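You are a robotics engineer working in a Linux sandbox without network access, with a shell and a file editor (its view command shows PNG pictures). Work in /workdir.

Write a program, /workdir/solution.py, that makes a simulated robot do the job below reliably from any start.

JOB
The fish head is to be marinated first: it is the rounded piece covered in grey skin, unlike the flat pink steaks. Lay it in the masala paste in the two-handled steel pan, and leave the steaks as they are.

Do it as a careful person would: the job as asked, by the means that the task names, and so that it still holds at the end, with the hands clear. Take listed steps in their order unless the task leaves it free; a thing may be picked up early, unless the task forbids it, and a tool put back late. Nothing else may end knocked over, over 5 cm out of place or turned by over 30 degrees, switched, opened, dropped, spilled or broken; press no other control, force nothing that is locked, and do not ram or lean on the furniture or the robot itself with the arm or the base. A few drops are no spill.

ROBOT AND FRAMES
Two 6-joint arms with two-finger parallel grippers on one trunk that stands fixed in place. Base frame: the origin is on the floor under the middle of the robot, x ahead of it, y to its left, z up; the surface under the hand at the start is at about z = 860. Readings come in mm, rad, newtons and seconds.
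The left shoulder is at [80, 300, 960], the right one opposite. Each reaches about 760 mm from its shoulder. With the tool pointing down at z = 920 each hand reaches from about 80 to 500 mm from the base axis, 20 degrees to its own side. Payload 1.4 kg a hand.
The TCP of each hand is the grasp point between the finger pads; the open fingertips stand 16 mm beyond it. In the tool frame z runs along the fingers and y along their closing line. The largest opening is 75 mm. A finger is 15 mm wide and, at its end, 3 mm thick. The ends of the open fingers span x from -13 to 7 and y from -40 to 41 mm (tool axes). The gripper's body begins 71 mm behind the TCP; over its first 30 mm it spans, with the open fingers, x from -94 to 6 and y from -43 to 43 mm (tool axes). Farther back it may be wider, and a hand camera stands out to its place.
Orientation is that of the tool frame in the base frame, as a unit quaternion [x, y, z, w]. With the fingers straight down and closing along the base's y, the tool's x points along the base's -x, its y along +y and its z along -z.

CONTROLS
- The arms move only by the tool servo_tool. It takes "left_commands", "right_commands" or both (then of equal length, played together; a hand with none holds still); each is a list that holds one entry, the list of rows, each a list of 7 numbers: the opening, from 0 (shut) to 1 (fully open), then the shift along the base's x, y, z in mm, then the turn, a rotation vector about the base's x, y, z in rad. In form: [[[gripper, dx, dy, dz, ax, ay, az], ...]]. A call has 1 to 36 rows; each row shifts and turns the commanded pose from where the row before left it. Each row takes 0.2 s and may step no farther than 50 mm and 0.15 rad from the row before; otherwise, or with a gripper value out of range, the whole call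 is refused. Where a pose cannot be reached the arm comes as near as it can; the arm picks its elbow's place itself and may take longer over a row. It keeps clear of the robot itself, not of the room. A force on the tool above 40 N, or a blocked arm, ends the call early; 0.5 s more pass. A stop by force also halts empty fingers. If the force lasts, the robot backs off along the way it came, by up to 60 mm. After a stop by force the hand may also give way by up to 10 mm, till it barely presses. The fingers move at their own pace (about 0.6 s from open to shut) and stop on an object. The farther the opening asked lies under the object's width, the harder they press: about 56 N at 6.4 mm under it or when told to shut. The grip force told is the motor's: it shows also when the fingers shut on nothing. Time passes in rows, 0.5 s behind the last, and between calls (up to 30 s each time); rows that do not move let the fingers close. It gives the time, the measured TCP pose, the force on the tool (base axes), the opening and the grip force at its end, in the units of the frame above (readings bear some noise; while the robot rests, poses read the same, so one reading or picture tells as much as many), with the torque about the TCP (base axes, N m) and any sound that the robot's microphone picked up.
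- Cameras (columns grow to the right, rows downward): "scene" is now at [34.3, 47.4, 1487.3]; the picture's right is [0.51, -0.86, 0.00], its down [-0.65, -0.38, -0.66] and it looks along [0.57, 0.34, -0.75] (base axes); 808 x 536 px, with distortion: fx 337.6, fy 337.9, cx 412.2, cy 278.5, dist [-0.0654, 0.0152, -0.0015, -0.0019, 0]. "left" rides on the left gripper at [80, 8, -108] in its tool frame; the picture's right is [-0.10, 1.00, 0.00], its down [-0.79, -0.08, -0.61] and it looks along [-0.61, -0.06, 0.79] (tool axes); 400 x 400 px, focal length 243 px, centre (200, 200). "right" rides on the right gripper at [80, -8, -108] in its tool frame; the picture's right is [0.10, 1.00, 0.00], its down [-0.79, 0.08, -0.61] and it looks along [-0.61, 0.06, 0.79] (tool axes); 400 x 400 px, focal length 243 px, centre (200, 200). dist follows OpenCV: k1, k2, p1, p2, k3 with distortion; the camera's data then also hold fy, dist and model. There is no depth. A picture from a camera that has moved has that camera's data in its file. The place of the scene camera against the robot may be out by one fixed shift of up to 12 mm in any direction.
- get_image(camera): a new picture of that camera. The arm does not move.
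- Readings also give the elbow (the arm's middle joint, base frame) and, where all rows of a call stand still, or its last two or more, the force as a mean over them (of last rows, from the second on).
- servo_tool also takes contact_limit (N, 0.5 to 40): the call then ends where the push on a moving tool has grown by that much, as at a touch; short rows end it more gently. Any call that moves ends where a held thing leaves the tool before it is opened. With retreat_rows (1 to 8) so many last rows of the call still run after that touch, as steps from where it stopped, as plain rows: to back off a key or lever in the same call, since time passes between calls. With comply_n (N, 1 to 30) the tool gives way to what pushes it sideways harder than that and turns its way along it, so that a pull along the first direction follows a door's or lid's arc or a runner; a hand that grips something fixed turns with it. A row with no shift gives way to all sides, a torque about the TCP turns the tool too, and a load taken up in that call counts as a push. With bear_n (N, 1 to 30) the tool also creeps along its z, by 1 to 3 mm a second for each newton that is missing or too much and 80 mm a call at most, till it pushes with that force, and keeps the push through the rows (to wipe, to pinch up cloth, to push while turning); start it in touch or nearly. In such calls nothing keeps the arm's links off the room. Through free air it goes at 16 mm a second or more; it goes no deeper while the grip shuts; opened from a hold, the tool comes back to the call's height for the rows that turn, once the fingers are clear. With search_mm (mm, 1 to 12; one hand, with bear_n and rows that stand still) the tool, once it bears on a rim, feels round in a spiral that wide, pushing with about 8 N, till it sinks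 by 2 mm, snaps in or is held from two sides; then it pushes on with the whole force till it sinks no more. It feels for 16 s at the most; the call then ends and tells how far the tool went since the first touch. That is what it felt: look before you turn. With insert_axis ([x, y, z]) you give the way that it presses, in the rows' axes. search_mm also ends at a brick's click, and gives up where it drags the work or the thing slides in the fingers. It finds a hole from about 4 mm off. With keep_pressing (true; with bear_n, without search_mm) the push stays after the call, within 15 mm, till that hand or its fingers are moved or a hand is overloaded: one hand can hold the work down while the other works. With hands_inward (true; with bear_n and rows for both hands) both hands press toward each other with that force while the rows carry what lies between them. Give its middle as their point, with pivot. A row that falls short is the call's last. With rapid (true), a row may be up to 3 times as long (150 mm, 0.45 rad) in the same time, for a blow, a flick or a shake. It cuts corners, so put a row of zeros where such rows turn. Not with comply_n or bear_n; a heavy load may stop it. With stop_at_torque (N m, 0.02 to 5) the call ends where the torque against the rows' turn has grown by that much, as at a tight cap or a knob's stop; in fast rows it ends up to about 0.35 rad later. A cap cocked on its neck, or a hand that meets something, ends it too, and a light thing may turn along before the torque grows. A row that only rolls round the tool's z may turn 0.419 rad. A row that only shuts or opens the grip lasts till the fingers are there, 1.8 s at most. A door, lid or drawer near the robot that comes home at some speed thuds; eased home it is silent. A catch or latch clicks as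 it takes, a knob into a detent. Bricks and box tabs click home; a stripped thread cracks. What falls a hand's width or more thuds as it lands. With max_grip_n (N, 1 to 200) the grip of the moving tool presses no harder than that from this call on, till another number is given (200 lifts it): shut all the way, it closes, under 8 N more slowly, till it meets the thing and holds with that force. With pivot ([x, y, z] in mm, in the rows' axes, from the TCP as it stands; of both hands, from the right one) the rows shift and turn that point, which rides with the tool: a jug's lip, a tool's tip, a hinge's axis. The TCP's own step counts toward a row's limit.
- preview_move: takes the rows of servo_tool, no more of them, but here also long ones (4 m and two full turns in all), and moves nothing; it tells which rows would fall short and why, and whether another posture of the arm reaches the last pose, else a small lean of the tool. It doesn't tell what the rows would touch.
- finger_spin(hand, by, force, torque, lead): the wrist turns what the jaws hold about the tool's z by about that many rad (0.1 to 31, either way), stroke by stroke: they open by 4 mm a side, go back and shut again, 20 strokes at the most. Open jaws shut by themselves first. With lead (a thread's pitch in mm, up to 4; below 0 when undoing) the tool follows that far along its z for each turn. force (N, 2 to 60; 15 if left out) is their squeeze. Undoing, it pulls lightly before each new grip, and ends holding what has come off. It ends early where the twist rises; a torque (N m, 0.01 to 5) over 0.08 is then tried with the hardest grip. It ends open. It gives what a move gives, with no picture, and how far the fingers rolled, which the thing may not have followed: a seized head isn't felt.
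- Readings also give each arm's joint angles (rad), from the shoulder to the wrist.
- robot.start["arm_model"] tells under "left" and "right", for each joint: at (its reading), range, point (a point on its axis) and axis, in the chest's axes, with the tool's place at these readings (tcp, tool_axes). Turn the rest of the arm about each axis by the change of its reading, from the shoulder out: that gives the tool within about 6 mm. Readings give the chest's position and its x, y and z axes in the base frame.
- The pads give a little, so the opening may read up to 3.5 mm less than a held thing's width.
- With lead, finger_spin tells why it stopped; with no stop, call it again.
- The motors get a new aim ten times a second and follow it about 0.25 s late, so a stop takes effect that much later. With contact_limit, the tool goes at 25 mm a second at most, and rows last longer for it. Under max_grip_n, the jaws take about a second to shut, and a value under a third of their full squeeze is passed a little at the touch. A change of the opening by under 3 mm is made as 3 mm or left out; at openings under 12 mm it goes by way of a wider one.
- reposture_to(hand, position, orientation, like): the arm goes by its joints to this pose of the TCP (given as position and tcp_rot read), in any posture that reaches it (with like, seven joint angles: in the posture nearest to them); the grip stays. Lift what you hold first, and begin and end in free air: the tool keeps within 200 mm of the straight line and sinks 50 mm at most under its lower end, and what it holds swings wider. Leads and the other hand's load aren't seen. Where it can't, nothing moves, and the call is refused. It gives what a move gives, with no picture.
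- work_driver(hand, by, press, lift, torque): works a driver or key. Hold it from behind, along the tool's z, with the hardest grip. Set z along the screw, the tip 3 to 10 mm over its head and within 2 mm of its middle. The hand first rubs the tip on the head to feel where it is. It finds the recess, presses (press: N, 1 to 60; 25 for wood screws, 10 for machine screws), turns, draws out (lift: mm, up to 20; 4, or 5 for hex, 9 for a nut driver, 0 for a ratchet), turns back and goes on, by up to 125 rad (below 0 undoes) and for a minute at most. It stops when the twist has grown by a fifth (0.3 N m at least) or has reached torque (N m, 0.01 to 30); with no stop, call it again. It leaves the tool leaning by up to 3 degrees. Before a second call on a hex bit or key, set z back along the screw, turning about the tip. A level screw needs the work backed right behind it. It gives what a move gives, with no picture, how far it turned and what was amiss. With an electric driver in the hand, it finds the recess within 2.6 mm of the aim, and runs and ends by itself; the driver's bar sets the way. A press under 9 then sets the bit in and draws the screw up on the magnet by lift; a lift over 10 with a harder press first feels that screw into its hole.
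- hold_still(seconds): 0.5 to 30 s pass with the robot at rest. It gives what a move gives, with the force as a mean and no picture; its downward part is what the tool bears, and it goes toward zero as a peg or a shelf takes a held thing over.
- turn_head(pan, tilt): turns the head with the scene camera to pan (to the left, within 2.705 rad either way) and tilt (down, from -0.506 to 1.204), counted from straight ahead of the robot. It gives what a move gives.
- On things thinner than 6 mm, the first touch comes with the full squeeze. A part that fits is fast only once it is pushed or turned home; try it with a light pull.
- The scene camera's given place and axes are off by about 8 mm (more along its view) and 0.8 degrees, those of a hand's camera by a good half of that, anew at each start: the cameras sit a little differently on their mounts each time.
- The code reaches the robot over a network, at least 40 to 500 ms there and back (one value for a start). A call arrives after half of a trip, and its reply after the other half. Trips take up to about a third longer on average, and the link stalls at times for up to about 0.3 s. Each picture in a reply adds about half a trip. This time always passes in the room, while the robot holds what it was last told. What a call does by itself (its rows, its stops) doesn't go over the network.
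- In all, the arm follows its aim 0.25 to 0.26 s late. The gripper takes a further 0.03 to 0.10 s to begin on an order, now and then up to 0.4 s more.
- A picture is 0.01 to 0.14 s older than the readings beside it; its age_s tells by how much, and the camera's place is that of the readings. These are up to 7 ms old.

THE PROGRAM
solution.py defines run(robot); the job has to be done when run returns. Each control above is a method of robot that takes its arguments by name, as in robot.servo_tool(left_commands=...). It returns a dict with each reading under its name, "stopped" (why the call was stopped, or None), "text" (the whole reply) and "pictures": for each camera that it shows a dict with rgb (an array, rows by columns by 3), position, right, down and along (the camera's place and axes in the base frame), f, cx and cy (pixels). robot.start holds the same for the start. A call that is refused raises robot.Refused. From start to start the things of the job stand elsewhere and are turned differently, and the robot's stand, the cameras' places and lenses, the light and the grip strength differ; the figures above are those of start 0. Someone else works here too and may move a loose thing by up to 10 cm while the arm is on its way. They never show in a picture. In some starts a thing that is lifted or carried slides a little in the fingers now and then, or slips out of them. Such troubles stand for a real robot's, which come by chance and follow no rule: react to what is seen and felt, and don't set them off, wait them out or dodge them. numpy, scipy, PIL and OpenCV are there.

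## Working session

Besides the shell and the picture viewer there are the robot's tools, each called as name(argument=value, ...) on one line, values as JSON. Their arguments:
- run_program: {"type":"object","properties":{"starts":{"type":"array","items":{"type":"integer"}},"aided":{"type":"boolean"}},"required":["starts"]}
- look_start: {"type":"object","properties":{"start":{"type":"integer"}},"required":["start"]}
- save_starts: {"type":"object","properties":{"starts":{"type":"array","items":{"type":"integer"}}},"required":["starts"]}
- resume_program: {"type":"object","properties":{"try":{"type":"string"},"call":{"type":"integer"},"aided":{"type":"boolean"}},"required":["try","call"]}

Start 0 reads:
t: 0.0
left_position: [397.7, 299.5, 886.3]
left_tcp_rot: [0.005, 1.0, 0.003, 0.002]
left_ft_force: [-0.5, -0.2, 0.5]
left_torque: [-0.01, 0.0, -0.04]
left_finger_gap: 75.0
left_grip_force: 0.1
left_joint angles: [0.005, 0.464, 0.0, 1.625, 1.049, 1.576, -0.005]
left_elbow: [197.8, 299.1, 1195.9]
right_position: [399.6, -300.9, 886.0]
right_tcp_rot: [-0.001, 1.0, 0.004, 0.006]
right_ft_force: [-0.3, -0.2, -0.3]
right_torque: [-0.02, 0.01, -0.01]
right_finger_gap: 75.0
right_grip_force: 0.0
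right_joint angles: [-0.005, 0.464, 0.0, 1.625, 1.04, 1.564, -0.007]
right_elbow: [198.0, -301.0, 1196.1]
chest position: [-0.0, 0.0, 960.2]
chest axes: [[1.0, 0.0, 0.0], [0.0, 1.0, 0.0], [0.0, 0.0, 1.0]]
head pan, tilt: [0.532, 0.846]
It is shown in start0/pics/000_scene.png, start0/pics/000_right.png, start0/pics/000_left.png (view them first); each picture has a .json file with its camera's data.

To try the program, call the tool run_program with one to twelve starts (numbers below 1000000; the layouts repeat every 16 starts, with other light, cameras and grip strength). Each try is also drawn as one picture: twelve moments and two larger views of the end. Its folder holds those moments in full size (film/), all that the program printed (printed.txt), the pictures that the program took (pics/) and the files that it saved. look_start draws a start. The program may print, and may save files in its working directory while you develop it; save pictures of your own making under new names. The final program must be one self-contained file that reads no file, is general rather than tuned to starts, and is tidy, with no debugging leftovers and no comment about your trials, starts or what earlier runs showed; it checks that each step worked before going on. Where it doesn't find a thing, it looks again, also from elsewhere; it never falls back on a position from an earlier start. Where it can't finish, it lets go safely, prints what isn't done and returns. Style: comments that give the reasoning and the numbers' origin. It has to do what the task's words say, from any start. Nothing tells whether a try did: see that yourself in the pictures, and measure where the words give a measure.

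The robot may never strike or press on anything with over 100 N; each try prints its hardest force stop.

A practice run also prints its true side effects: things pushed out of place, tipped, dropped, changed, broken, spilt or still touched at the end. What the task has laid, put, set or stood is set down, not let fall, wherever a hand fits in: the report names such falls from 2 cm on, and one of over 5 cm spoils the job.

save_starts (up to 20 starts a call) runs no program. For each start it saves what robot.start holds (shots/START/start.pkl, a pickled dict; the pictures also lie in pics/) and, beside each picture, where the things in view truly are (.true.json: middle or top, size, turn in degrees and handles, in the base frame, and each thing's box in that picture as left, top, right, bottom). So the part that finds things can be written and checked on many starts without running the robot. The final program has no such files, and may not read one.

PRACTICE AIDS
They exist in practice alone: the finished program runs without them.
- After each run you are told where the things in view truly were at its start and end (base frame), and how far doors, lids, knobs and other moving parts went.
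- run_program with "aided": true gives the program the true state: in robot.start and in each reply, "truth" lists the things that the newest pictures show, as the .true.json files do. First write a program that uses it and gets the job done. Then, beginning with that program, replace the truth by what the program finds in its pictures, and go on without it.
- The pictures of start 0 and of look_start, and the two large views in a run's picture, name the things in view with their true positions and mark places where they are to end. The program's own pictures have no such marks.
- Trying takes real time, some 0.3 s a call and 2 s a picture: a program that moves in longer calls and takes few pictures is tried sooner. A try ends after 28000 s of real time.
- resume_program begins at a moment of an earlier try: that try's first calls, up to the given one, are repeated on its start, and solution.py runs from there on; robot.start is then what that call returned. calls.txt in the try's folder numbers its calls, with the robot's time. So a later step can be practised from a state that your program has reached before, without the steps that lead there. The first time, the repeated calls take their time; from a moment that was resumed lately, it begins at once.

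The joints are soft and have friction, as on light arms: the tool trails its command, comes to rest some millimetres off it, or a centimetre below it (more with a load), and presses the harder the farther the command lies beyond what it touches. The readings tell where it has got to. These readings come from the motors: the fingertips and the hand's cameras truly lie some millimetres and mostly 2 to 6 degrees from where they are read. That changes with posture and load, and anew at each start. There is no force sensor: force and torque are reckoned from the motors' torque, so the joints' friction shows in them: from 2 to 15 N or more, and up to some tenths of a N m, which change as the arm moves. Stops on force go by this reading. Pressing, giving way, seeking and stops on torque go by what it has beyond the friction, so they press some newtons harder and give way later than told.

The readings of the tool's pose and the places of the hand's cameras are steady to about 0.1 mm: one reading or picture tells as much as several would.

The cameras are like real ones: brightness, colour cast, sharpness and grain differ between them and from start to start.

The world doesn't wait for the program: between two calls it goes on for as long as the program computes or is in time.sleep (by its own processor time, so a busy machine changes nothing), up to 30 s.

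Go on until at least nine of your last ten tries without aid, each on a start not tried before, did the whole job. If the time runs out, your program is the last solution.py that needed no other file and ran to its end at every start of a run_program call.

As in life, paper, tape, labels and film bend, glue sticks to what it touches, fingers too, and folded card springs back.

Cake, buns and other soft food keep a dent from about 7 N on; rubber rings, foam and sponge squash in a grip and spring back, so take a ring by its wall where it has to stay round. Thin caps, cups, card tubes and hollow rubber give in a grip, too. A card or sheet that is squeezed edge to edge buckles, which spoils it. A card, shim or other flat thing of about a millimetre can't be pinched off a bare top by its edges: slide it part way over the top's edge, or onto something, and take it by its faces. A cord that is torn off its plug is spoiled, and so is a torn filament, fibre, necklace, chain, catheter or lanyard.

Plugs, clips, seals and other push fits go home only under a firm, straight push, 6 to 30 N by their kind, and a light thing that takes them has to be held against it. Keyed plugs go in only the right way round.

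```bash
cd /workdir; ls -laR . | head -50; cat start0/pics/*.json; nproc; python3 -V; pip list 2>/dev/null
```

```text
.:
total 16
drwxr-xr-x  4 agent agent 4096 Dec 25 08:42 .
drwxr-xr-x 22 root  root  4096 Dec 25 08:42 ..
drwxr-xr-x  2 agent agent 4096 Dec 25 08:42 pics
drwxr-xr-x  3 agent agent 4096 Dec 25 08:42 start0

./pics:
total 8
drwxr-xr-x 2 agent agent 4096 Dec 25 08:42 .
drwxr-xr-x 4 agent agent 4096 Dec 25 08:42 ..

./start0:
total 12
drwxr-xr-x 3 agent agent 4096 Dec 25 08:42 .
drwxr-xr-x 4 agent agent 4096 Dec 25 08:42 ..
drwxr-xr-x 2 agent agent 4096 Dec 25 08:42 pics

./start0/pics:
total 1016
drwxr-xr-x 2 agent agent   4096 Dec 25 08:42 .
drwxr-xr-x 3 agent agent   4096 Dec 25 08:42 ..
-rw-r--r-- 1 agent agent    196 Jan  1  1970 000_left.json
-rw-r--r-- 1 agent agent 225985 Jan  1  1970 000_left.png
-rw-r--r-- 1 agent agent    195 Jan  1  1970 000_right.json
-rw-r--r-- 1 agent agent 214417 Jan  1  1970 000_right.png
-rw-r--r-- 1 agent agent    274 Jan  1  1970 000_scene.json
-rw-r--r-- 1 agent agent 570609 Jan  1  1970 000_scene.png
{"position": [317.3, 307.5, 993.0], "right": [0.1062, 0.9943, 0.0051], "down": [0.7833, -0.0868, 0.6155], "along": [0.6125, -0.0614, -0.7881], "f": 243.1, "cx": 200.0, "cy": 200.0, "age_s": 0.046}{"position": [318.7, -310.1, 993.0], "right": [-0.0996, 0.995, 0.0046], "down": [0.7791, 0.0752, 0.6223], "along": [0.6189, 0.0656, -0.7828], "f": 243.1, "cx": 200.0, "cy": 200.0, "age_s": 0.019}{"position": [34.3, 47.4, 1487.3], "right": [0.5079, -0.8614, 0.0], "down": [-0.6454, -0.3805, -0.6623], "along": [0.5705, 0.3364, -0.7492], "f": 337.6, "cx": 412.2, "cy": 278.5, "fy": 337.9, "dist": [-0.0654, 0.0152, -0.0015, -0.0019, 0], "model": "radial", "age_s": 0.042}2
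Python 3.13.15
```

View /workdir/start0/pics/000_scene.png

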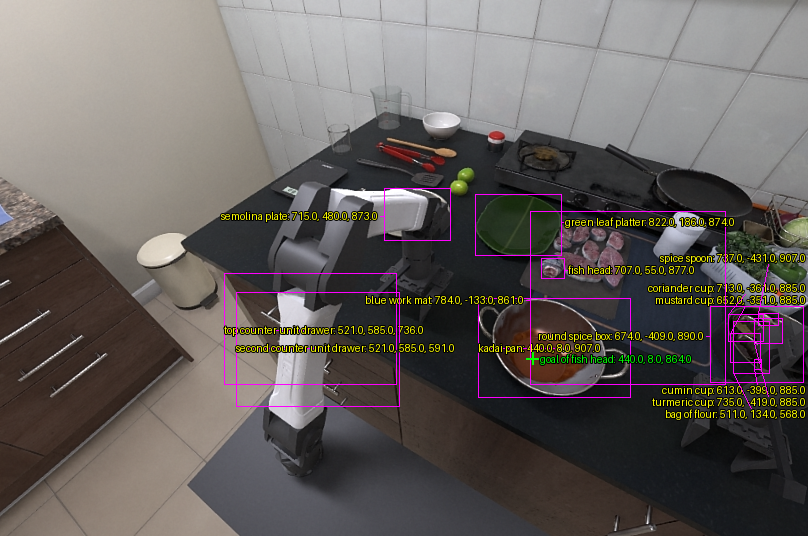

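View /workdir/start0/pics/000_right.png

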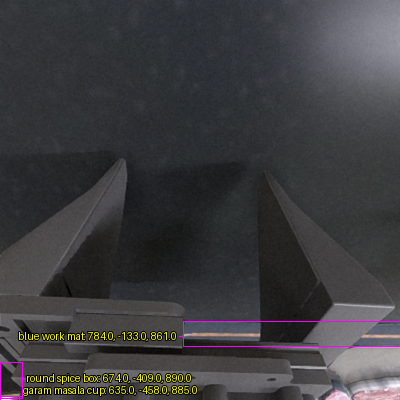

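View /workdir/start0/pics/000_left.png

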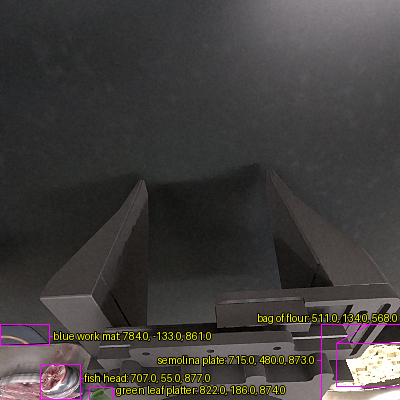

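save_starts(starts=[0,1,2,3,4,5,6,7,8,9,10,11,12,13,14,15])

```text
shots/0: start.pkl, pics/000_scene.true.json, pics/000_right.true.json, pics/000_left.true.json
shots/1: start.pkl, pics/000_scene.true.json, pics/000_right.true.json, pics/000_left.true.json
shots/2: start.pkl, pics/000_scene.true.json, pics/000_right.true.json, pics/000_left.true.json
shots/3: start.pkl, pics/000_scene.true.json, pics/000_right.true.json, pics/000_left.true.json
shots/4: start.pkl, pics/000_scene.true.json, pics/000_right.true.json, pics/000_left.true.json
shots/5: start.pkl, pics/000_scene.true.json, pics/000_right.true.json, pics/000_left.true.json
shots/6: start.pkl, pics/000_scene.true.json, pics/000_right.true.json, pics/000_left.true.json
shots/7: start.pkl, pics/000_scene.true.json, pics/000_right.true.json, pics/000_left.true.json
shots/8: start.pkl, pics/000_scene.true.json, pics/000_right.true.json, pics/000_left.true.json
shots/9: start.pkl, pics/000_scene.true.json, pics/000_right.true.json, pics/000_left.true.json
shots/10: start.pkl, pics/000_scene.true.json, pics/000_right.true.json, pics/000_left.true.json
shots/11: start.pkl, pics/000_scene.true.json, pics/000_right.true.json, pics/000_left.true.json
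shots/12: start.pkl, pics/000_scene.true.json, pics/000_right.true.json, pics/000_left.true.json
shots/13: start.pkl, pics/000_scene.true.json, pics/000_right.true.json, pics/000_left.true.json
shots/14: start.pkl, pics/000_scene.true.json, pics/000_right.true.json, pics/000_left.true.json
shots/15: start.pkl, pics/000_scene.true.json, pics/000_right.true.json, pics/000_left.true.json
```

```bash
cd /workdir; ls shots/0 shots/0/pics; cat shots/0/pics/000_scene.true.json; python3 -c "
import pickle
s=pickle.load(open('shots/0/start.pkl','rb'))
for k,v in s.items():
    if k=='pictures':
        for c,p in v.items(): print(c,{a:(b if a!='rgb' else b.shape) for a,b in p.items()})
    else: print(k,':',v)
"; python3 -c "import cv2,scipy,numpy,PIL;print(cv2.__version__,scipy.__version__,numpy.__version__,PIL.__version__)"; python3 -c "import sklearn"; python3 -c "import torch"; python3 -c "import matplotlib"; free -g; which gcc g++
```

```text
shots/0:
pics
start.pkl

shots/0/pics:
000_left.json
000_left.png
000_left.true.json
000_right.json
000_right.png
000_right.true.json
000_scene.json
000_scene.png
000_scene.true.json
{"time_s": 0.0, "things": [{"name": "fish head", "centre": [707.0, 55.0, 877.0], "corners": [[741.0, 64.0, 872.0], [696.0, 82.0, 879.0], [683.0, 47.0, 868.0], [719.0, 32.0, 878.0]], "top_z": 895.0, "box": [541, 258, 564, 278]}, {"name": "kadai", "top": [440.0, 8.0, 864.0], "size": [72.0, 72.0], "yaw": -176.0}, {"name": "cumin cup", "centre": [613.0, -399.0, 885.0], "size": [60.0, 60.0, 40.0], "yaw": -90.0, "tilt": 1, "foot_top_z": [865.0, 905.0], "box": [754, 359, 761, 369]}, {"name": "mustard cup", "centre": [652.0, -351.0, 885.0], "size": [60.0, 60.0, 40.0], "yaw": -90.0, "tilt": 1, "foot_top_z": [865.0, 906.0], "box": [730, 333, 760, 362]}, {"name": "garam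 masala cup", "centre": [635.0, -458.0, 885.0], "size": [60.0, 60.0, 40.0], "yaw": -90.0, "tilt": 1, "foot_top_z": [864.0, 905.0]}, {"name": "kadai pan", "centre": [440.0, 8.0, 907.0], "size": [207.0, 282.0, 93.0], "yaw": -176.0, "tilt": 0, "foot_top_z": [860.0, 953.0], "box": [478, 298, 630, 397]}, {"name": "round spice box", "centre": [674.0, -409.0, 890.0], "size": [196.0, 196.0, 58.0], "yaw": -90.0, "tilt": 1, "foot_top_z": [860.0, 920.0], "box": [710, 306, 803, 382]}, {"name": "coriander cup", "centre": [713.0, -361.0, 885.0], "size": [60.0, 60.0, 40.0], "yaw": -90.0, "tilt": 1, "foot_top_z": [865.0, 906.0], "box": [728, 314, 763, 341]}, {"name": "top counter unit drawer", "centre": [521.0, 585.0, 736.0], "handles": [[276.0, 585.0, 754.0]], "moves": "slides", "axis": [-1.0, 0.0, 0.0], "now": 0.0, "shut_open": [0.0, 475.0], "box": [224, 273, 396, 384]}, {"name": "turmeric cup", "centre": [735.0, -419.0, 885.0], "size": [60.0, 60.0, 40.0], "yaw": -90.0, "tilt": 1, "foot_top_z": [864.0, 905.0], "box": [754, 318, 782, 343]}, {"name": "spice spoon", "centre": [737.0, -431.0, 907.0], "size": [108.0, 22.0, 7.0], "yaw": -110.0, "tilt": 2, "foot_top_z": [902.0, 912.0], "box": [758, 313, 778, 325]}, {"name": "semolina plate", "centre": [715.0, 480.0, 873.0], "size": [230.0, 230.0, 26.0], "yaw": -90.0, "tilt": 0, "foot_top_z": [860.0, 886.0], "box": [384, 188, 450, 240]}, {"name": "bag of flour", "centre": [511.0, 134.0, 568.0], "size": [121.0, 81.0, 188.0], "yaw": -90.0, "tilt": 0, "foot_top_z": [474.0, 662.0], "box": [733, 321, 769, 373]}, {"name": "blue work mat", "centre": [784.0, -133.0, 861.0], "size": [410.0, 420.0, 2.0], "yaw": -90.0, "tilt": 0, "foot_top_z": [860.0, 861.0], "box": [530, 211, 725, 384]}, {"name": "second counter unit drawer", "centre": [521.0, 585.0, 591.0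], "handles": [[276.0, 585.0, 609.0]], "moves": "slides", "axis": [-1.0, 0.0, 0.0], "now": 0.0, "shut_open": [0.0, 475.0], "box": [236, 292, 399, 406]}, {"name": "green leaf platter", "centre": [822.0, 186.0, 874.0], "size": [216.0, 286.0, 26.0], "yaw": -90.0, "tilt": 0, "foot_top_z": [860.0, 888.0], "box": [475, 194, 561, 255]}]}stopped : None
text : t: 0.0
left_position: [397.7, 299.5, 886.3]
left_tcp_rot: [0.005, 1.0, 0.003, 0.002]
left_ft_force: [-0.5, -0.2, 0.5]
left_torque: [-0.01, 0.0, -0.04]
left_finger_gap: 75.0
left_grip_force: 0.1
left_joint angles: [0.005, 0.464, 0.0, 1.625, 1.049, 1.576, -0.005]
left_elbow: [197.8, 299.1, 1195.9]
right_position: [399.6, -300.9, 886.0]
right_tcp_rot: [-0.001, 1.0, 0.004, 0.006]
right_ft_force: [-0.3, -0.2, -0.3]
right_torque: [-0.02, 0.01, -0.01]
right_finger_gap: 75.0
right_grip_force: 0.0
right_joint angles: [-0.005, 0.464, 0.0, 1.625, 1.04, 1.564, -0.007]
right_elbow: [198.0, -301.0, 1196.1]
chest position: [-0.0, 0.0, 960.2]
chest axes: [[1.0, 0.0, 0.0], [0.0, 1.0, 0.0], [0.0, 0.0, 1.0]]
head pan, tilt: [0.532, 0.846]
t : 0.0
left_position : [397.7, 299.5, 886.3]
left_tcp_rot : [0.005, 1.0, 0.003, 0.002]
left_ft_force : [-0.5, -0.2, 0.5]
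left_torque : [-0.01, 0.0, -0.04]
left_finger_gap : 75.0
left_grip_force : 0.1
left_joint angles : [0.005, 0.464, 0.0, 1.625, 1.049, 1.576, -0.005]
left_elbow : [197.8, 299.1, 1195.9]
right_position : [399.6, -300.9, 886.0]
right_tcp_rot : [-0.001, 1.0, 0.004, 0.006]
right_ft_force : [-0.3, -0.2, -0.3]
right_torque : [-0.02, 0.01, -0.01]
right_finger_gap : 75.0
right_grip_force : 0.0
right_joint angles : [-0.005, 0.464, 0.0, 1.625, 1.04, 1.564, -0.007]
right_elbow : [198.0, -301.0, 1196.1]
chest position : [-0.0, 0.0, 960.2]
chest axes : [[1.0, 0.0, 0.0], [0.0, 1.0, 0.0], [0.0, 0.0, 1.0]]
head pan, tilt : [0.532, 0.846]
scene {'position': array([  34.3,   47.4, 1487.3]), 'right': array([ 0.5079, -0.8614,  0.    ]), 'down': array([-0.6454, -0.3805, -0.6623]), 'along': array([ 0.5705,  0.3364, -0.7492]), 'f': 337.6, 'cx': 412.2, 'cy': 278.5, 'fy': 337.9, 'dist': array([-0.0654,  0.0152, -0.0015, -0.0019,  0.    ]), 'model': 'radial', 'age_s': 0.042, 'rgb': (536, 808, 3)}
right {'position': array([ 318.7, -310.1,  993. ]), 'right': array([-0.0996,  0.995 ,  0.0046]), 'down': array([0.7791, 0.0752, 0.6223]), 'along': array([ 0.6189,  0.0656, -0.7828]), 'f': 243.1, 'cx': 200.0, 'cy': 200.0, 'age_s': 0.019, 'rgb': (400, 400, 3)}
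left {'position': array([317.3, 307.5, 993. ]), 'right': array([0.1062, 0.9943, 0.0051]), 'down': array([ 0.7833, -0.0868,  0.6155]), 'along': array([ 0.6125, -0.0614, -0.7881]), 'f': 243.1, 'cx': 200.0, 'cy': 200.0, 'age_s': 0.046, 'rgb': (400, 400, 3)}
arm_model : {'left': {'at': [0.00506, 0.46443, 0.0, 1.62473, 1.04807, 1.57656, -0.00471], 'range': [[-2.58309, 3.01942], [-1.53589, 2.05949], [0.0, 0.0], [0.03491, 3.05433], [-1.53589, 1.53589], [0.03491, 3.10669], [-2.05949, 2.05949]], 'point': [[60.0, 300.0, -40.9], [80.0, 299.9, 0.0], [80.0, 299.9, 0.0], [198.2, 299.3, 236.0], [440.8, 298.0, 166.8], [480.6, 297.8, 92.9], [441.2, 298.2, 57.5]], 'axis': [[0.0, 0.0, -1.0], [0.0051, 1.0, 0.0], [0.0, 0.0, 0.0], [0.0051, 1.0, 0.0], [0.0051, 1.0, 0.0], [1.0, -0.0051, 0.0043], [-0.0043, -0.0058, 1.0]], 'slides': [False, False, False, False, False, False, False], 'tcp': [397.8, 299.4, -73.7], 'tool_axes': [[-0.9999, 0.0098, -0.0043], [0.0098, 0.9999, 0.0058], [0.0043, 0.0058, -1.0]]}, 'right': {'at': [-0.00541, 0.46443, 0.0, 1.62508, 1.04004, 1.56399, -0.00646], 'range': [[-2.58309, 3.01942], [-1.53589, 2.05949], [0.0, 0.0], [0.03491, 3.05433], [-1.53589, 1.53589], [0.03491, 3.10669], [-2.05949, 2.05949]], 'point': [[60.0, -300.0, -40.9], [80.0, -300.1, 0.0], [80.0, -300.1, 0.0], [198.2, -300.7, 236.0], [440.8, -302.0, 166.7], [481.1, -302.3, 93.2], [442.1, -301.8, 57.4]], 'axis': [[0.0, 0.0, 1.0], [0.0054, 1.0, 0.0], [0.0, 0.0, 0.0], [0.0054, 1.0, 0.0], [0.0054, 1.0, 0.0], [-0.9999, 0.0054, -0.012], [0.012, 0.0068, -0.9999]], 'slides': [False, False, False, False, False, False, False], 'tcp': [399.6, -301.0, -74.1], 'tool_axes': [[-0.9999, -0.0011, -0.012], [-0.0012, 1.0, 0.0068], [0.012, 0.0068, -0.9999]]}}
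4.12.0 1.16.1 2.3.5 12.3.0
               total        used        free      shared  buff/cache   available
Mem:               3           0           3           0           0           3
Swap:              0           0           0Traceback (most recent call last):
  File "<string>", line 1, in <module>
    import sklearn
ModuleNotFoundError: No module named 'sklearn'
Traceback (most recent call last):
  File "<string>", line 1, in <module>
    import torch
ModuleNotFoundError: No module named 'torch'
Traceback (most recent call last):
  File "<string>", line 1, in <module>
    import matplotlib
ModuleNotFoundError: No module named 'matplotlib'
which: no gcc in (/usr/local/sbin:/usr/local/bin:/usr/sbin:/usr/bin:/sbin:/bin)
which: no g++ in (/usr/local/sbin:/usr/local/bin:/usr/sbin:/usr/bin:/sbin:/bin)
```

```bash
cd /workdir; mkdir -p dev view; cat > dev/l.py <<'E'
import pickle,json,numpy as np,cv2
from PIL import Image
ims=[]
for i in range(16):
    s=pickle.load(open(f'shots/{i}/start.pkl','rb'))
    T={}
    for c in ['left','right','scene']:
        for t in json.load(open(f'shots/{i}/pics/000_{c}.true.json'))['things']: T[t['name']]=t
    print(i,s['head pan, tilt'],s['left_position'],s['right_position'],s['pictures']['scene']['position'],s['pictures']['scene']['f'],s['chest position'])
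    for n in ['fish head','kadai','kadai pan','blue work mat']:
        print('    ',T.get(n))
    print('   ',[ (k,v.get('centre')) for k,v in T.items() if 'cup' not in k and 'drawer' not in k and k not in ['fish head','kadai','kadai pan','blue work mat']])
    ims.append(s['pictures']['scene']['rgb'])
for k in range(4):
    Image.fromarray(np.vstack([np.hstack(ims[4*k:4*k+2]),np.hstack(ims[4*k+2:4*k+4])])).save(f'view/s{k}.png')
E
python3 dev/l.py
```

```text
0 [0.532, 0.846] [397.7, 299.5, 886.3] [399.6, -300.9, 886.0] [  34.3   47.4 1487.3] 337.6 [-0.0, 0.0, 960.2]
     {'name': 'fish head', 'centre': [707.0, 55.0, 877.0], 'corners': [[741.0, 64.0, 872.0], [696.0, 82.0, 879.0], [683.0, 47.0, 868.0], [719.0, 32.0, 878.0]], 'top_z': 895.0, 'box': [541, 258, 564, 278]}
     {'name': 'kadai', 'top': [440.0, 8.0, 864.0], 'size': [72.0, 72.0], 'yaw': -176.0}
     {'name': 'kadai pan', 'centre': [440.0, 8.0, 907.0], 'size': [207.0, 282.0, 93.0], 'yaw': -176.0, 'tilt': 0, 'foot_top_z': [860.0, 953.0], 'box': [478, 298, 630, 397]}
     {'name': 'blue work mat', 'centre': [784.0, -133.0, 861.0], 'size': [410.0, 420.0, 2.0], 'yaw': -90.0, 'tilt': 0, 'foot_top_z': [860.0, 861.0], 'box': [530, 211, 725, 384]}
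    [('round spice box', [674.0, -409.0, 890.0]), ('spice spoon', [737.0, -431.0, 907.0]), ('semolina plate', [715.0, 480.0, 873.0]), ('bag of flour', [511.0, 134.0, 568.0]), ('green leaf platter', [822.0, 186.0, 874.0])]
1 [-0.546, 1.042] [397.0, 299.9, 887.0] [498.1, -302.9, 886.2] [  20.9  -40.7 1470.5] 399.8 [-0.1, 0.0, 959.9]
     {'name': 'fish head', 'centre': [707.0, -145.0, 877.0], 'corners': [[741.0, -136.0, 872.0], [696.0, -118.0, 879.0], [683.0, -153.0, 868.0], [719.0, -168.0, 878.0]], 'top_z': 895.0, 'box': [279, 150, 304, 175]}
     {'name': 'kadai', 'top': [384.0, -183.0, 864.0], 'size': [72.0, 72.0], 'yaw': 3.0}
     {'name': 'kadai pan', 'centre': [384.0, -183.0, 907.0], 'size': [207.0, 282.0, 93.0], 'yaw': 3.0, 'tilt': 0, 'foot_top_z': [860.0, 953.0], 'box': [299, 193, 447, 297]}
     {'name': 'blue work mat', 'centre': [784.0, -333.0, 861.0], 'size': [410.0, 420.0, 2.0], 'yaw': -90.0, 'tilt': 0, 'foot_top_z': [860.0, 861.0], 'box': [245, 68, 440, 207]}
    [('large fish steak', [789.0, -275.0, 872.0]), ('steel chopping board', [787.0, -200.0, 862.0]), ('semolina plate', [715.0, 280.0, 873.0]), ('medium fish steak', [822.0, -220.0, 871.0]), ('scrap of fish skin', [812.0, -186.0, 865.0]), ('small fish steak', [806.0, -145.0, 873.0]), ('round spice box', [674.0, -609.0, 890.0]), ('teaspoon', [690.0, 485.0, 867.0])]
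2 [-0.332, 0.819] [396.2, 301.0, 885.4] [497.8, -301.4, 884.6] [  43.9  -31.  1489.9] 381.4 [-0.1, 0.1, 959.9]
     {'name': 'fish head', 'centre': [707.0, 55.0, 877.0], 'corners': [[741.0, 64.0, 872.0], [696.0, 82.0, 879.0], [683.0, 47.0, 868.0], [719.0, 32.0, 878.0]], 'top_z': 895.0, 'box': [265, 258, 288, 280]}
     {'name': 'kadai', 'top': [406.0, -161.0, 864.0], 'size': [72.0, 72.0], 'yaw': 75.0}
     {'name': 'kadai pan', 'centre': [406.0, -161.0, 907.0], 'size': [207.0, 282.0, 93.0], 'yaw': 75.0, 'tilt': 0, 'foot_top_z': [860.0, 953.0], 'box': [350, 269, 467, 398]}
     {'name': 'blue work mat', 'centre': [784.0, -133.0, 861.0], 'size': [410.0, 420.0, 2.0], 'yaw': -90.0, 'tilt': 0, 'foot_top_z': [860.0, 861.0], 'box': [264, 180, 455, 316]}
    [('round spice box', [674.0, -409.0, 890.0]), ('spice spoon', [737.0, -431.0, 907.0]), ('semolina plate', [715.0, 480.0, 873.0]), ('large fish steak', [748.0, -3.0, 871.0]), ('spice box lid', [626.0, -651.0, 874.0]), ('bag of flour', [511.0, 134.0, 568.0])]
3 [-0.099, 0.733] [397.8, 299.6, 885.5] [496.2, -301.5, 885.3] [  53.8   -9.9 1498.4] 380.3 [-0.1, -0.2, 960.1]
     {'name': 'fish head', 'centre': [707.0, 105.0, 877.0], 'corners': [[741.0, 114.0, 872.0], [696.0, 132.0, 879.0], [683.0, 97.0, 868.0], [719.0, 82.0, 878.0]], 'top_z': 895.0, 'box': [324, 290, 347, 312]}
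     {'name': 'kadai', 'top': [404.0, -133.0, 864.0], 'size': [72.0, 72.0], 'yaw': -14.0}
     {'name': 'kadai pan', 'centre': [404.0, -133.0, 907.0], 'size': [207.0, 282.0, 93.0], 'yaw': -14.0, 'tilt': 0, 'foot_top_z': [860.0, 953.0], 'box': [385, 341, 552, 451]}
     {'name': 'blue work mat', 'centre': [784.0, -83.0, 861.0], 'size': [410.0, 420.0, 2.0], 'yaw': -90.0, 'tilt': 0, 'foot_top_z': [860.0, 861.0], 'box': [327, 227, 511, 349]}
    [('round spice box', [674.0, -359.0, 890.0]), ('spice spoon', [737.0, -381.0, 907.0]), ('spice box lid', [626.0, -601.0, 874.0]), ('tomato', [843.0, -371.0, 890.0]), ('bag of flour', [511.0, 184.0, 568.0]), ('clear bottle', [804.0, -534.0, 941.0])]
4 [0.421, 0.963] [396.8, 302.8, 885.8] [398.4, -300.4, 885.1] [  31.4   34.5 1477. ] 367.1 [-0.1, -0.1, 960.0]
     {'name': 'fish head', 'centre': [757.0, 105.0, 877.0], 'corners': [[791.0, 114.0, 872.0], [746.0, 132.0, 879.0], [733.0, 97.0, 868.0], [769.0, 82.0, 878.0]], 'top_z': 895.0, 'box': [495, 180, 518, 199]}
     {'name': 'kadai', 'top': [460.0, -27.0, 864.0], 'size': [72.0, 72.0], 'yaw': -93.0}
     {'name': 'kadai pan', 'centre': [460.0, -27.0, 907.0], 'size': [207.0, 282.0, 93.0], 'yaw': -93.0, 'tilt': 0, 'foot_top_z': [860.0, 953.0], 'box': [482, 227, 597, 348]}
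     None
    [('round spice box', [724.0, -359.0, 890.0]), ('bag of flour', [561.0, 184.0, 568.0]), ('spice spoon', [787.0, -381.0, 907.0]), ('spice box lid', [676.0, -601.0, 874.0]), ('semolina plate', [765.0, 530.0, 873.0])]
5 [-0.028, 0.974] [397.8, 299.9, 885.0] [531.5, -296.6, 888.6] [  37.8   -2.2 1476.1] 450.4 [-0.2, -0.1, 960.0]
     {'name': 'fish head', 'centre': [707.0, 155.0, 877.0], 'corners': [[741.0, 164.0, 872.0], [696.0, 182.0, 879.0], [683.0, 147.0, 868.0], [719.0, 132.0, 878.0]], 'top_z': 895.0, 'box': [299, 146, 327, 173]}
     {'name': 'kadai', 'top': [401.0, -103.0, 864.0], 'size': [72.0, 72.0], 'yaw': 164.0}
     {'name': 'kadai pan', 'centre': [401.0, -103.0, 907.0], 'size': [207.0, 282.0, 93.0], 'yaw': 164.0, 'tilt': 0, 'foot_top_z': [860.0, 953.0], 'box': [372, 215, 566, 338]}
     {'name': 'blue work mat', 'centre': [784.0, -33.0, 861.0], 'size': [410.0, 420.0, 2.0], 'yaw': -90.0, 'tilt': 0, 'foot_top_z': [860.0, 861.0], 'box': [300, 76, 526, 216]}
    [('round spice box', [678.0, -309.0, 890.0]), ('spice spoon', [742.0, -330.0, 907.0]), ('spice box lid', [626.0, -551.0, 874.0]), ('tomato', [843.0, -321.0, 890.0]), ('clear bottle', [804.0, -484.0, 941.0]), ('bag of flour', [511.0, 234.0, 568.0]), ('red bottle cap', [804.0, -484.0, 1017.0])]
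6 [-0.112, 0.752] [398.6, 303.2, 885.6] [497.8, -299.7, 885.3] [  52.6  -11.1 1496.4] 395.3 [0.0, 0.1, 960.0]
     {'name': 'fish head', 'centre': [707.0, 55.0, 877.0], 'corners': [[741.0, 64.0, 872.0], [696.0, 82.0, 879.0], [683.0, 47.0, 868.0], [719.0, 32.0, 878.0]], 'top_z': 895.0, 'box': [346, 272, 370, 294]}
     {'name': 'kadai', 'top': [403.0, -147.0, 864.0], 'size': [72.0, 72.0], 'yaw': -9.0}
     {'name': 'kadai pan', 'centre': [403.0, -147.0, 907.0], 'size': [207.0, 282.0, 93.0], 'yaw': -9.0, 'tilt': 0, 'foot_top_z': [860.0, 953.0], 'box': [396, 324, 568, 435]}
     {'name': 'blue work mat', 'centre': [784.0, -133.0, 861.0], 'size': [410.0, 420.0, 2.0], 'yaw': -90.0, 'tilt': 0, 'foot_top_z': [860.0, 861.0], 'box': [352, 208, 542, 332]}
    [('round spice box', [674.0, -409.0, 890.0]), ('spice spoon', [737.0, -431.0, 907.0]), ('semolina plate', [715.0, 480.0, 873.0]), ('large fish steak', [789.0, -75.0, 872.0]), ('spice box lid', [626.0, -651.0, 874.0])]
7 [0.003, 0.848] [398.6, 297.4, 885.9] [396.7, -303.2, 885.2] [4.7100e+01 2.0000e-01 1.4871e+03] 373.2 [0.0, -0.0, 959.8]
     {'name': 'fish head', 'centre': [707.0, 55.0, 877.0], 'corners': [[741.0, 64.0, 872.0], [696.0, 82.0, 879.0], [683.0, 47.0, 868.0], [719.0, 32.0, 878.0]], 'top_z': 895.0, 'box': [382, 230, 405, 251]}
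     {'name': 'kadai', 'top': [399.0, -92.0, 864.0], 'size': [72.0, 72.0], 'yaw': 88.0}
     {'name': 'kadai pan', 'centre': [399.0, -92.0, 907.0], 'size': [207.0, 282.0, 93.0], 'yaw': 88.0, 'tilt': 0, 'foot_top_z': [860.0, 953.0], 'box': [411, 270, 533, 412]}
     {'name': 'blue work mat', 'centre': [784.0, -133.0, 861.0], 'size': [410.0, 420.0, 2.0], 'yaw': -90.0, 'tilt': 0, 'foot_top_z': [860.0, 861.0], 'box': [385, 177, 569, 287]}
    [('round spice box', [674.0, -409.0, 890.0]), ('spice spoon', [737.0, -431.0, 907.0]), ('semolina plate', [715.0, 480.0, 873.0]), ('bag of flour', [511.0, 134.0, 568.0]), ('spice box lid', [626.0, -651.0, 874.0])]
8 [-0.288, 0.78] [400.7, 300.2, 887.9] [396.9, -300.0, 885.1] [  47.6  -27.8 1493.8] 421.9 [-0.1, 0.1, 960.0]
     {'name': 'fish head', 'centre': [707.0, 55.0, 877.0], 'corners': [[741.0, 64.0, 872.0], [696.0, 82.0, 879.0], [683.0, 47.0, 868.0], [719.0, 32.0, 878.0]], 'top_z': 895.0, 'box': [266, 277, 292, 301]}
     {'name': 'kadai', 'top': [453.0, -42.0, 864.0], 'size': [72.0, 72.0], 'yaw': 0.0}
     {'name': 'kadai pan', 'centre': [453.0, -42.0, 907.0], 'size': [207.0, 282.0, 93.0], 'yaw': 0.0, 'tilt': 0, 'foot_top_z': [860.0, 953.0], 'box': [255, 310, 431, 423]}
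     {'name': 'blue work mat', 'centre': [784.0, -133.0, 861.0], 'size': [410.0, 420.0, 2.0], 'yaw': -90.0, 'tilt': 0, 'foot_top_z': [860.0, 861.0], 'box': [266, 192, 479, 343]}
    [('round spice box', [674.0, -409.0, 890.0]), ('semolina plate', [715.0, 480.0, 873.0]), ('spice spoon', [737.0, -431.0, 907.0]), ('bag of flour', [511.0, 134.0, 568.0]), ('spice box lid', [626.0, -651.0, 874.0])]
9 [0.211, 1.0] [397.3, 297.6, 886.2] [303.0, -300.3, 884.6] [  34.    17.2 1473.9] 416.9 [0.1, -0.2, 959.7]
     {'name': 'fish head', 'centre': [707.0, 55.0, 877.0], 'corners': [[741.0, 64.0, 872.0], [696.0, 82.0, 879.0], [683.0, 47.0, 868.0], [719.0, 32.0, 878.0]], 'top_z': 895.0, 'box': [460, 150, 486, 174]}
     {'name': 'kadai', 'top': [440.0, 8.0, 864.0], 'size': [72.0, 72.0], 'yaw': -175.0}
     {'name': 'kadai pan', 'centre': [440.0, 8.0, 907.0], 'size': [207.0, 282.0, 93.0], 'yaw': -175.0, 'tilt': 0, 'foot_top_z': [860.0, 953.0], 'box': [394, 200, 571, 308]}
     None
    [('semolina plate', [715.0, 480.0, 873.0]), ('bag of flour', [511.0, 134.0, 568.0]), ('round spice box', [674.0, -409.0, 890.0]), ('green leaf platter', [822.0, 186.0, 874.0])]
10 [-0.23, 0.784] [399.9, 302.6, 885.5] [307.0, -297.8, 884.3] [  48.7  -22.3 1493.2] 446.4 [0.1, 0.1, 960.0]
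     {'name': 'fish head', 'centre': [707.0, 55.0, 877.0], 'corners': [[741.0, 64.0, 872.0], [696.0, 82.0, 879.0], [683.0, 47.0, 868.0], [719.0, 32.0, 878.0]], 'top_z': 895.0, 'box': [286, 264, 314, 291]}
     {'name': 'kadai', 'top': [451.0, -142.0, 864.0], 'size': [72.0, 72.0], 'yaw': -3.0}
     {'name': 'kadai pan', 'centre': [451.0, -142.0, 907.0], 'size': [207.0, 282.0, 93.0], 'yaw': -3.0, 'tilt': 0, 'foot_top_z': [860.0, 953.0], 'box': [340, 293, 522, 408]}
     None
    [('semolina plate', [715.0, 480.0, 873.0]), ('round spice box', [674.0, -409.0, 890.0]), ('bag of flour', [511.0, 134.0, 568.0]), ('green leaf platter', [822.0, 186.0, 874.0])]
11 [-0.236, 0.878] [397.9, 299.6, 886.1] [396.8, -299.7, 884.8] [  42.6  -21.3 1484.5] 386.7 [0.0, 0.0, 960.0]
     {'name': 'fish head', 'centre': [707.0, 55.0, 877.0], 'corners': [[741.0, 64.0, 872.0], [696.0, 82.0, 879.0], [683.0, 47.0, 868.0], [719.0, 32.0, 878.0]], 'top_z': 895.0, 'box': [293, 228, 318, 252]}
     {'name': 'kadai', 'top': [394.0, -107.0, 864.0], 'size': [72.0, 72.0], 'yaw': 162.0}
     {'name': 'kadai pan', 'centre': [394.0, -107.0, 907.0], 'size': [207.0, 282.0, 93.0], 'yaw': 162.0, 'tilt': 0, 'foot_top_z': [860.0, 953.0], 'box': [325, 278, 494, 386]}
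     {'name': 'blue work mat', 'centre': [784.0, -133.0, 861.0], 'size': [410.0, 420.0, 2.0], 'yaw': -90.0, 'tilt': 0, 'foot_top_z': [860.0, 861.0], 'box': [295, 154, 491, 289]}
    [('round spice box', [674.0, -409.0, 890.0]), ('semolina plate', [715.0, 480.0, 873.0]), ('spice spoon', [737.0, -431.0, 907.0]), ('bag of flour', [511.0, 134.0, 568.0]), ('spice box lid', [626.0, -651.0, 874.0])]
12 [-0.253, 1.058] [396.9, 300.4, 886.1] [398.0, -299.7, 885.3] [  28.6  -19.3 1469.3] 409.3 [0.1, 0.1, 959.8]
     {'name': 'fish head', 'centre': [707.0, 55.0, 877.0], 'corners': [[741.0, 64.0, 872.0], [696.0, 82.0, 879.0], [683.0, 47.0, 868.0], [719.0, 32.0, 878.0]], 'top_z': 895.0, 'box': [279, 143, 305, 168]}
     {'name': 'kadai', 'top': [423.0, -53.0, 864.0], 'size': [72.0, 72.0], 'yaw': 179.0}
     {'name': 'kadai pan', 'centre': [423.0, -53.0, 907.0], 'size': [207.0, 282.0, 93.0], 'yaw': 179.0, 'tilt': 0, 'foot_top_z': [860.0, 953.0], 'box': [282, 186, 453, 294]}
     {'name': 'blue work mat', 'centre': [784.0, -133.0, 861.0], 'size': [410.0, 420.0, 2.0], 'yaw': -90.0, 'tilt': 0, 'foot_top_z': [860.0, 861.0], 'box': [274, 56, 490, 208]}
    [('round spice box', [674.0, -409.0, 890.0]), ('spice spoon', [737.0, -431.0, 907.0]), ('semolina plate', [715.0, 480.0, 873.0]), ('bag of flour', [511.0, 134.0, 568.0]), ('green leaf platter', [822.0, 186.0, 874.0])]
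13 [-0.091, 0.745] [396.9, 297.4, 886.2] [397.1, -301.0, 885.1] [  53.3   -9.1 1497.1] 447.0 [-0.1, 0.0, 959.9]
     {'name': 'fish head', 'centre': [757.0, 105.0, 877.0], 'corners': [[791.0, 114.0, 872.0], [746.0, 132.0, 879.0], [733.0, 97.0, 868.0], [769.0, 82.0, 878.0]], 'top_z': 895.0, 'box': [316, 262, 342, 286]}
     {'name': 'kadai', 'top': [452.0, 64.0, 864.0], 'size': [72.0, 72.0], 'yaw': 22.0}
     {'name': 'kadai pan', 'centre': [452.0, 64.0, 907.0], 'size': [207.0, 282.0, 93.0], 'yaw': 22.0, 'tilt': 0, 'foot_top_z': [860.0, 953.0], 'box': [247, 326, 428, 449]}
     None
    [('round spice box', [724.0, -359.0, 890.0]), ('bag of flour', [561.0, 184.0, 568.0]), ('spice spoon', [787.0, -381.0, 907.0]), ('spice box lid', [676.0, -601.0, 874.0]), ('semolina plate', [765.0, 530.0, 873.0])]
14 [-0.209, 0.771] [397.7, 300.0, 885.4] [397.2, -301.9, 884.6] [  50.   -20.5 1494.6] 451.6 [0.1, 0.1, 960.0]
     {'name': 'fish head', 'centre': [707.0, 55.0, 877.0], 'corners': [[741.0, 64.0, 872.0], [696.0, 82.0, 879.0], [683.0, 47.0, 868.0], [719.0, 32.0, 878.0]], 'top_z': 895.0, 'box': [288, 268, 316, 294]}
     {'name': 'kadai', 'top': [448.0, 36.0, 864.0], 'size': [72.0, 72.0], 'yaw': 179.0}
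     {'name': 'kadai pan', 'centre': [448.0, 36.0, 907.0], 'size': [207.0, 282.0, 93.0], 'yaw': 179.0, 'tilt': 0, 'foot_top_z': [860.0, 953.0], 'box': [213, 317, 411, 443]}
     {'name': 'blue work mat', 'centre': [784.0, -133.0, 861.0], 'size': [410.0, 420.0, 2.0], 'yaw': -90.0, 'tilt': 0, 'foot_top_z': [860.0, 861.0], 'box': [293, 186, 518, 329]}
    [('round spice box', [674.0, -409.0, 890.0]), ('spice spoon', [737.0, -431.0, 907.0]), ('semolina plate', [715.0, 480.0, 873.0]), ('bag of flour', [511.0, 134.0, 568.0]), ('spice box lid', [626.0, -651.0, 874.0])]
15 [-0.044, 0.958] [398.3, 297.7, 886.0] [397.7, -300.8, 885.2] [  39.1   -3.7 1477.4] 445.0 [-0.1, -0.1, 959.9]
     {'name': 'fish head', 'centre': [707.0, 55.0, 877.0], 'corners': [[741.0, 64.0, 872.0], [696.0, 82.0, 879.0], [683.0, 47.0, 868.0], [719.0, 32.0, 878.0]], 'top_z': 895.0, 'box': [359, 166, 387, 193]}
     {'name': 'kadai', 'top': [412.0, -70.0, 864.0], 'size': [72.0, 72.0], 'yaw': -179.0}
     {'name': 'kadai pan', 'centre': [412.0, -70.0, 907.0], 'size': [207.0, 282.0, 93.0], 'yaw': -179.0, 'tilt': 0, 'foot_top_z': [860.0, 953.0], 'box': [359, 230, 549, 349]}
     {'name': 'blue work mat', 'centre': [784.0, -133.0, 861.0], 'size': [410.0, 420.0, 2.0], 'yaw': -90.0, 'tilt': 0, 'foot_top_z': [860.0, 861.0], 'box': [365, 96, 584, 235]}
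    [('round spice box', [674.0, -409.0, 890.0]), ('spice spoon', [737.0, -431.0, 907.0]), ('semolina plate', [715.0, 480.0, 873.0]), ('bag of flour', [511.0, 134.0, 568.0]), ('green leaf platter', [822.0, 186.0, 874.0])]
```

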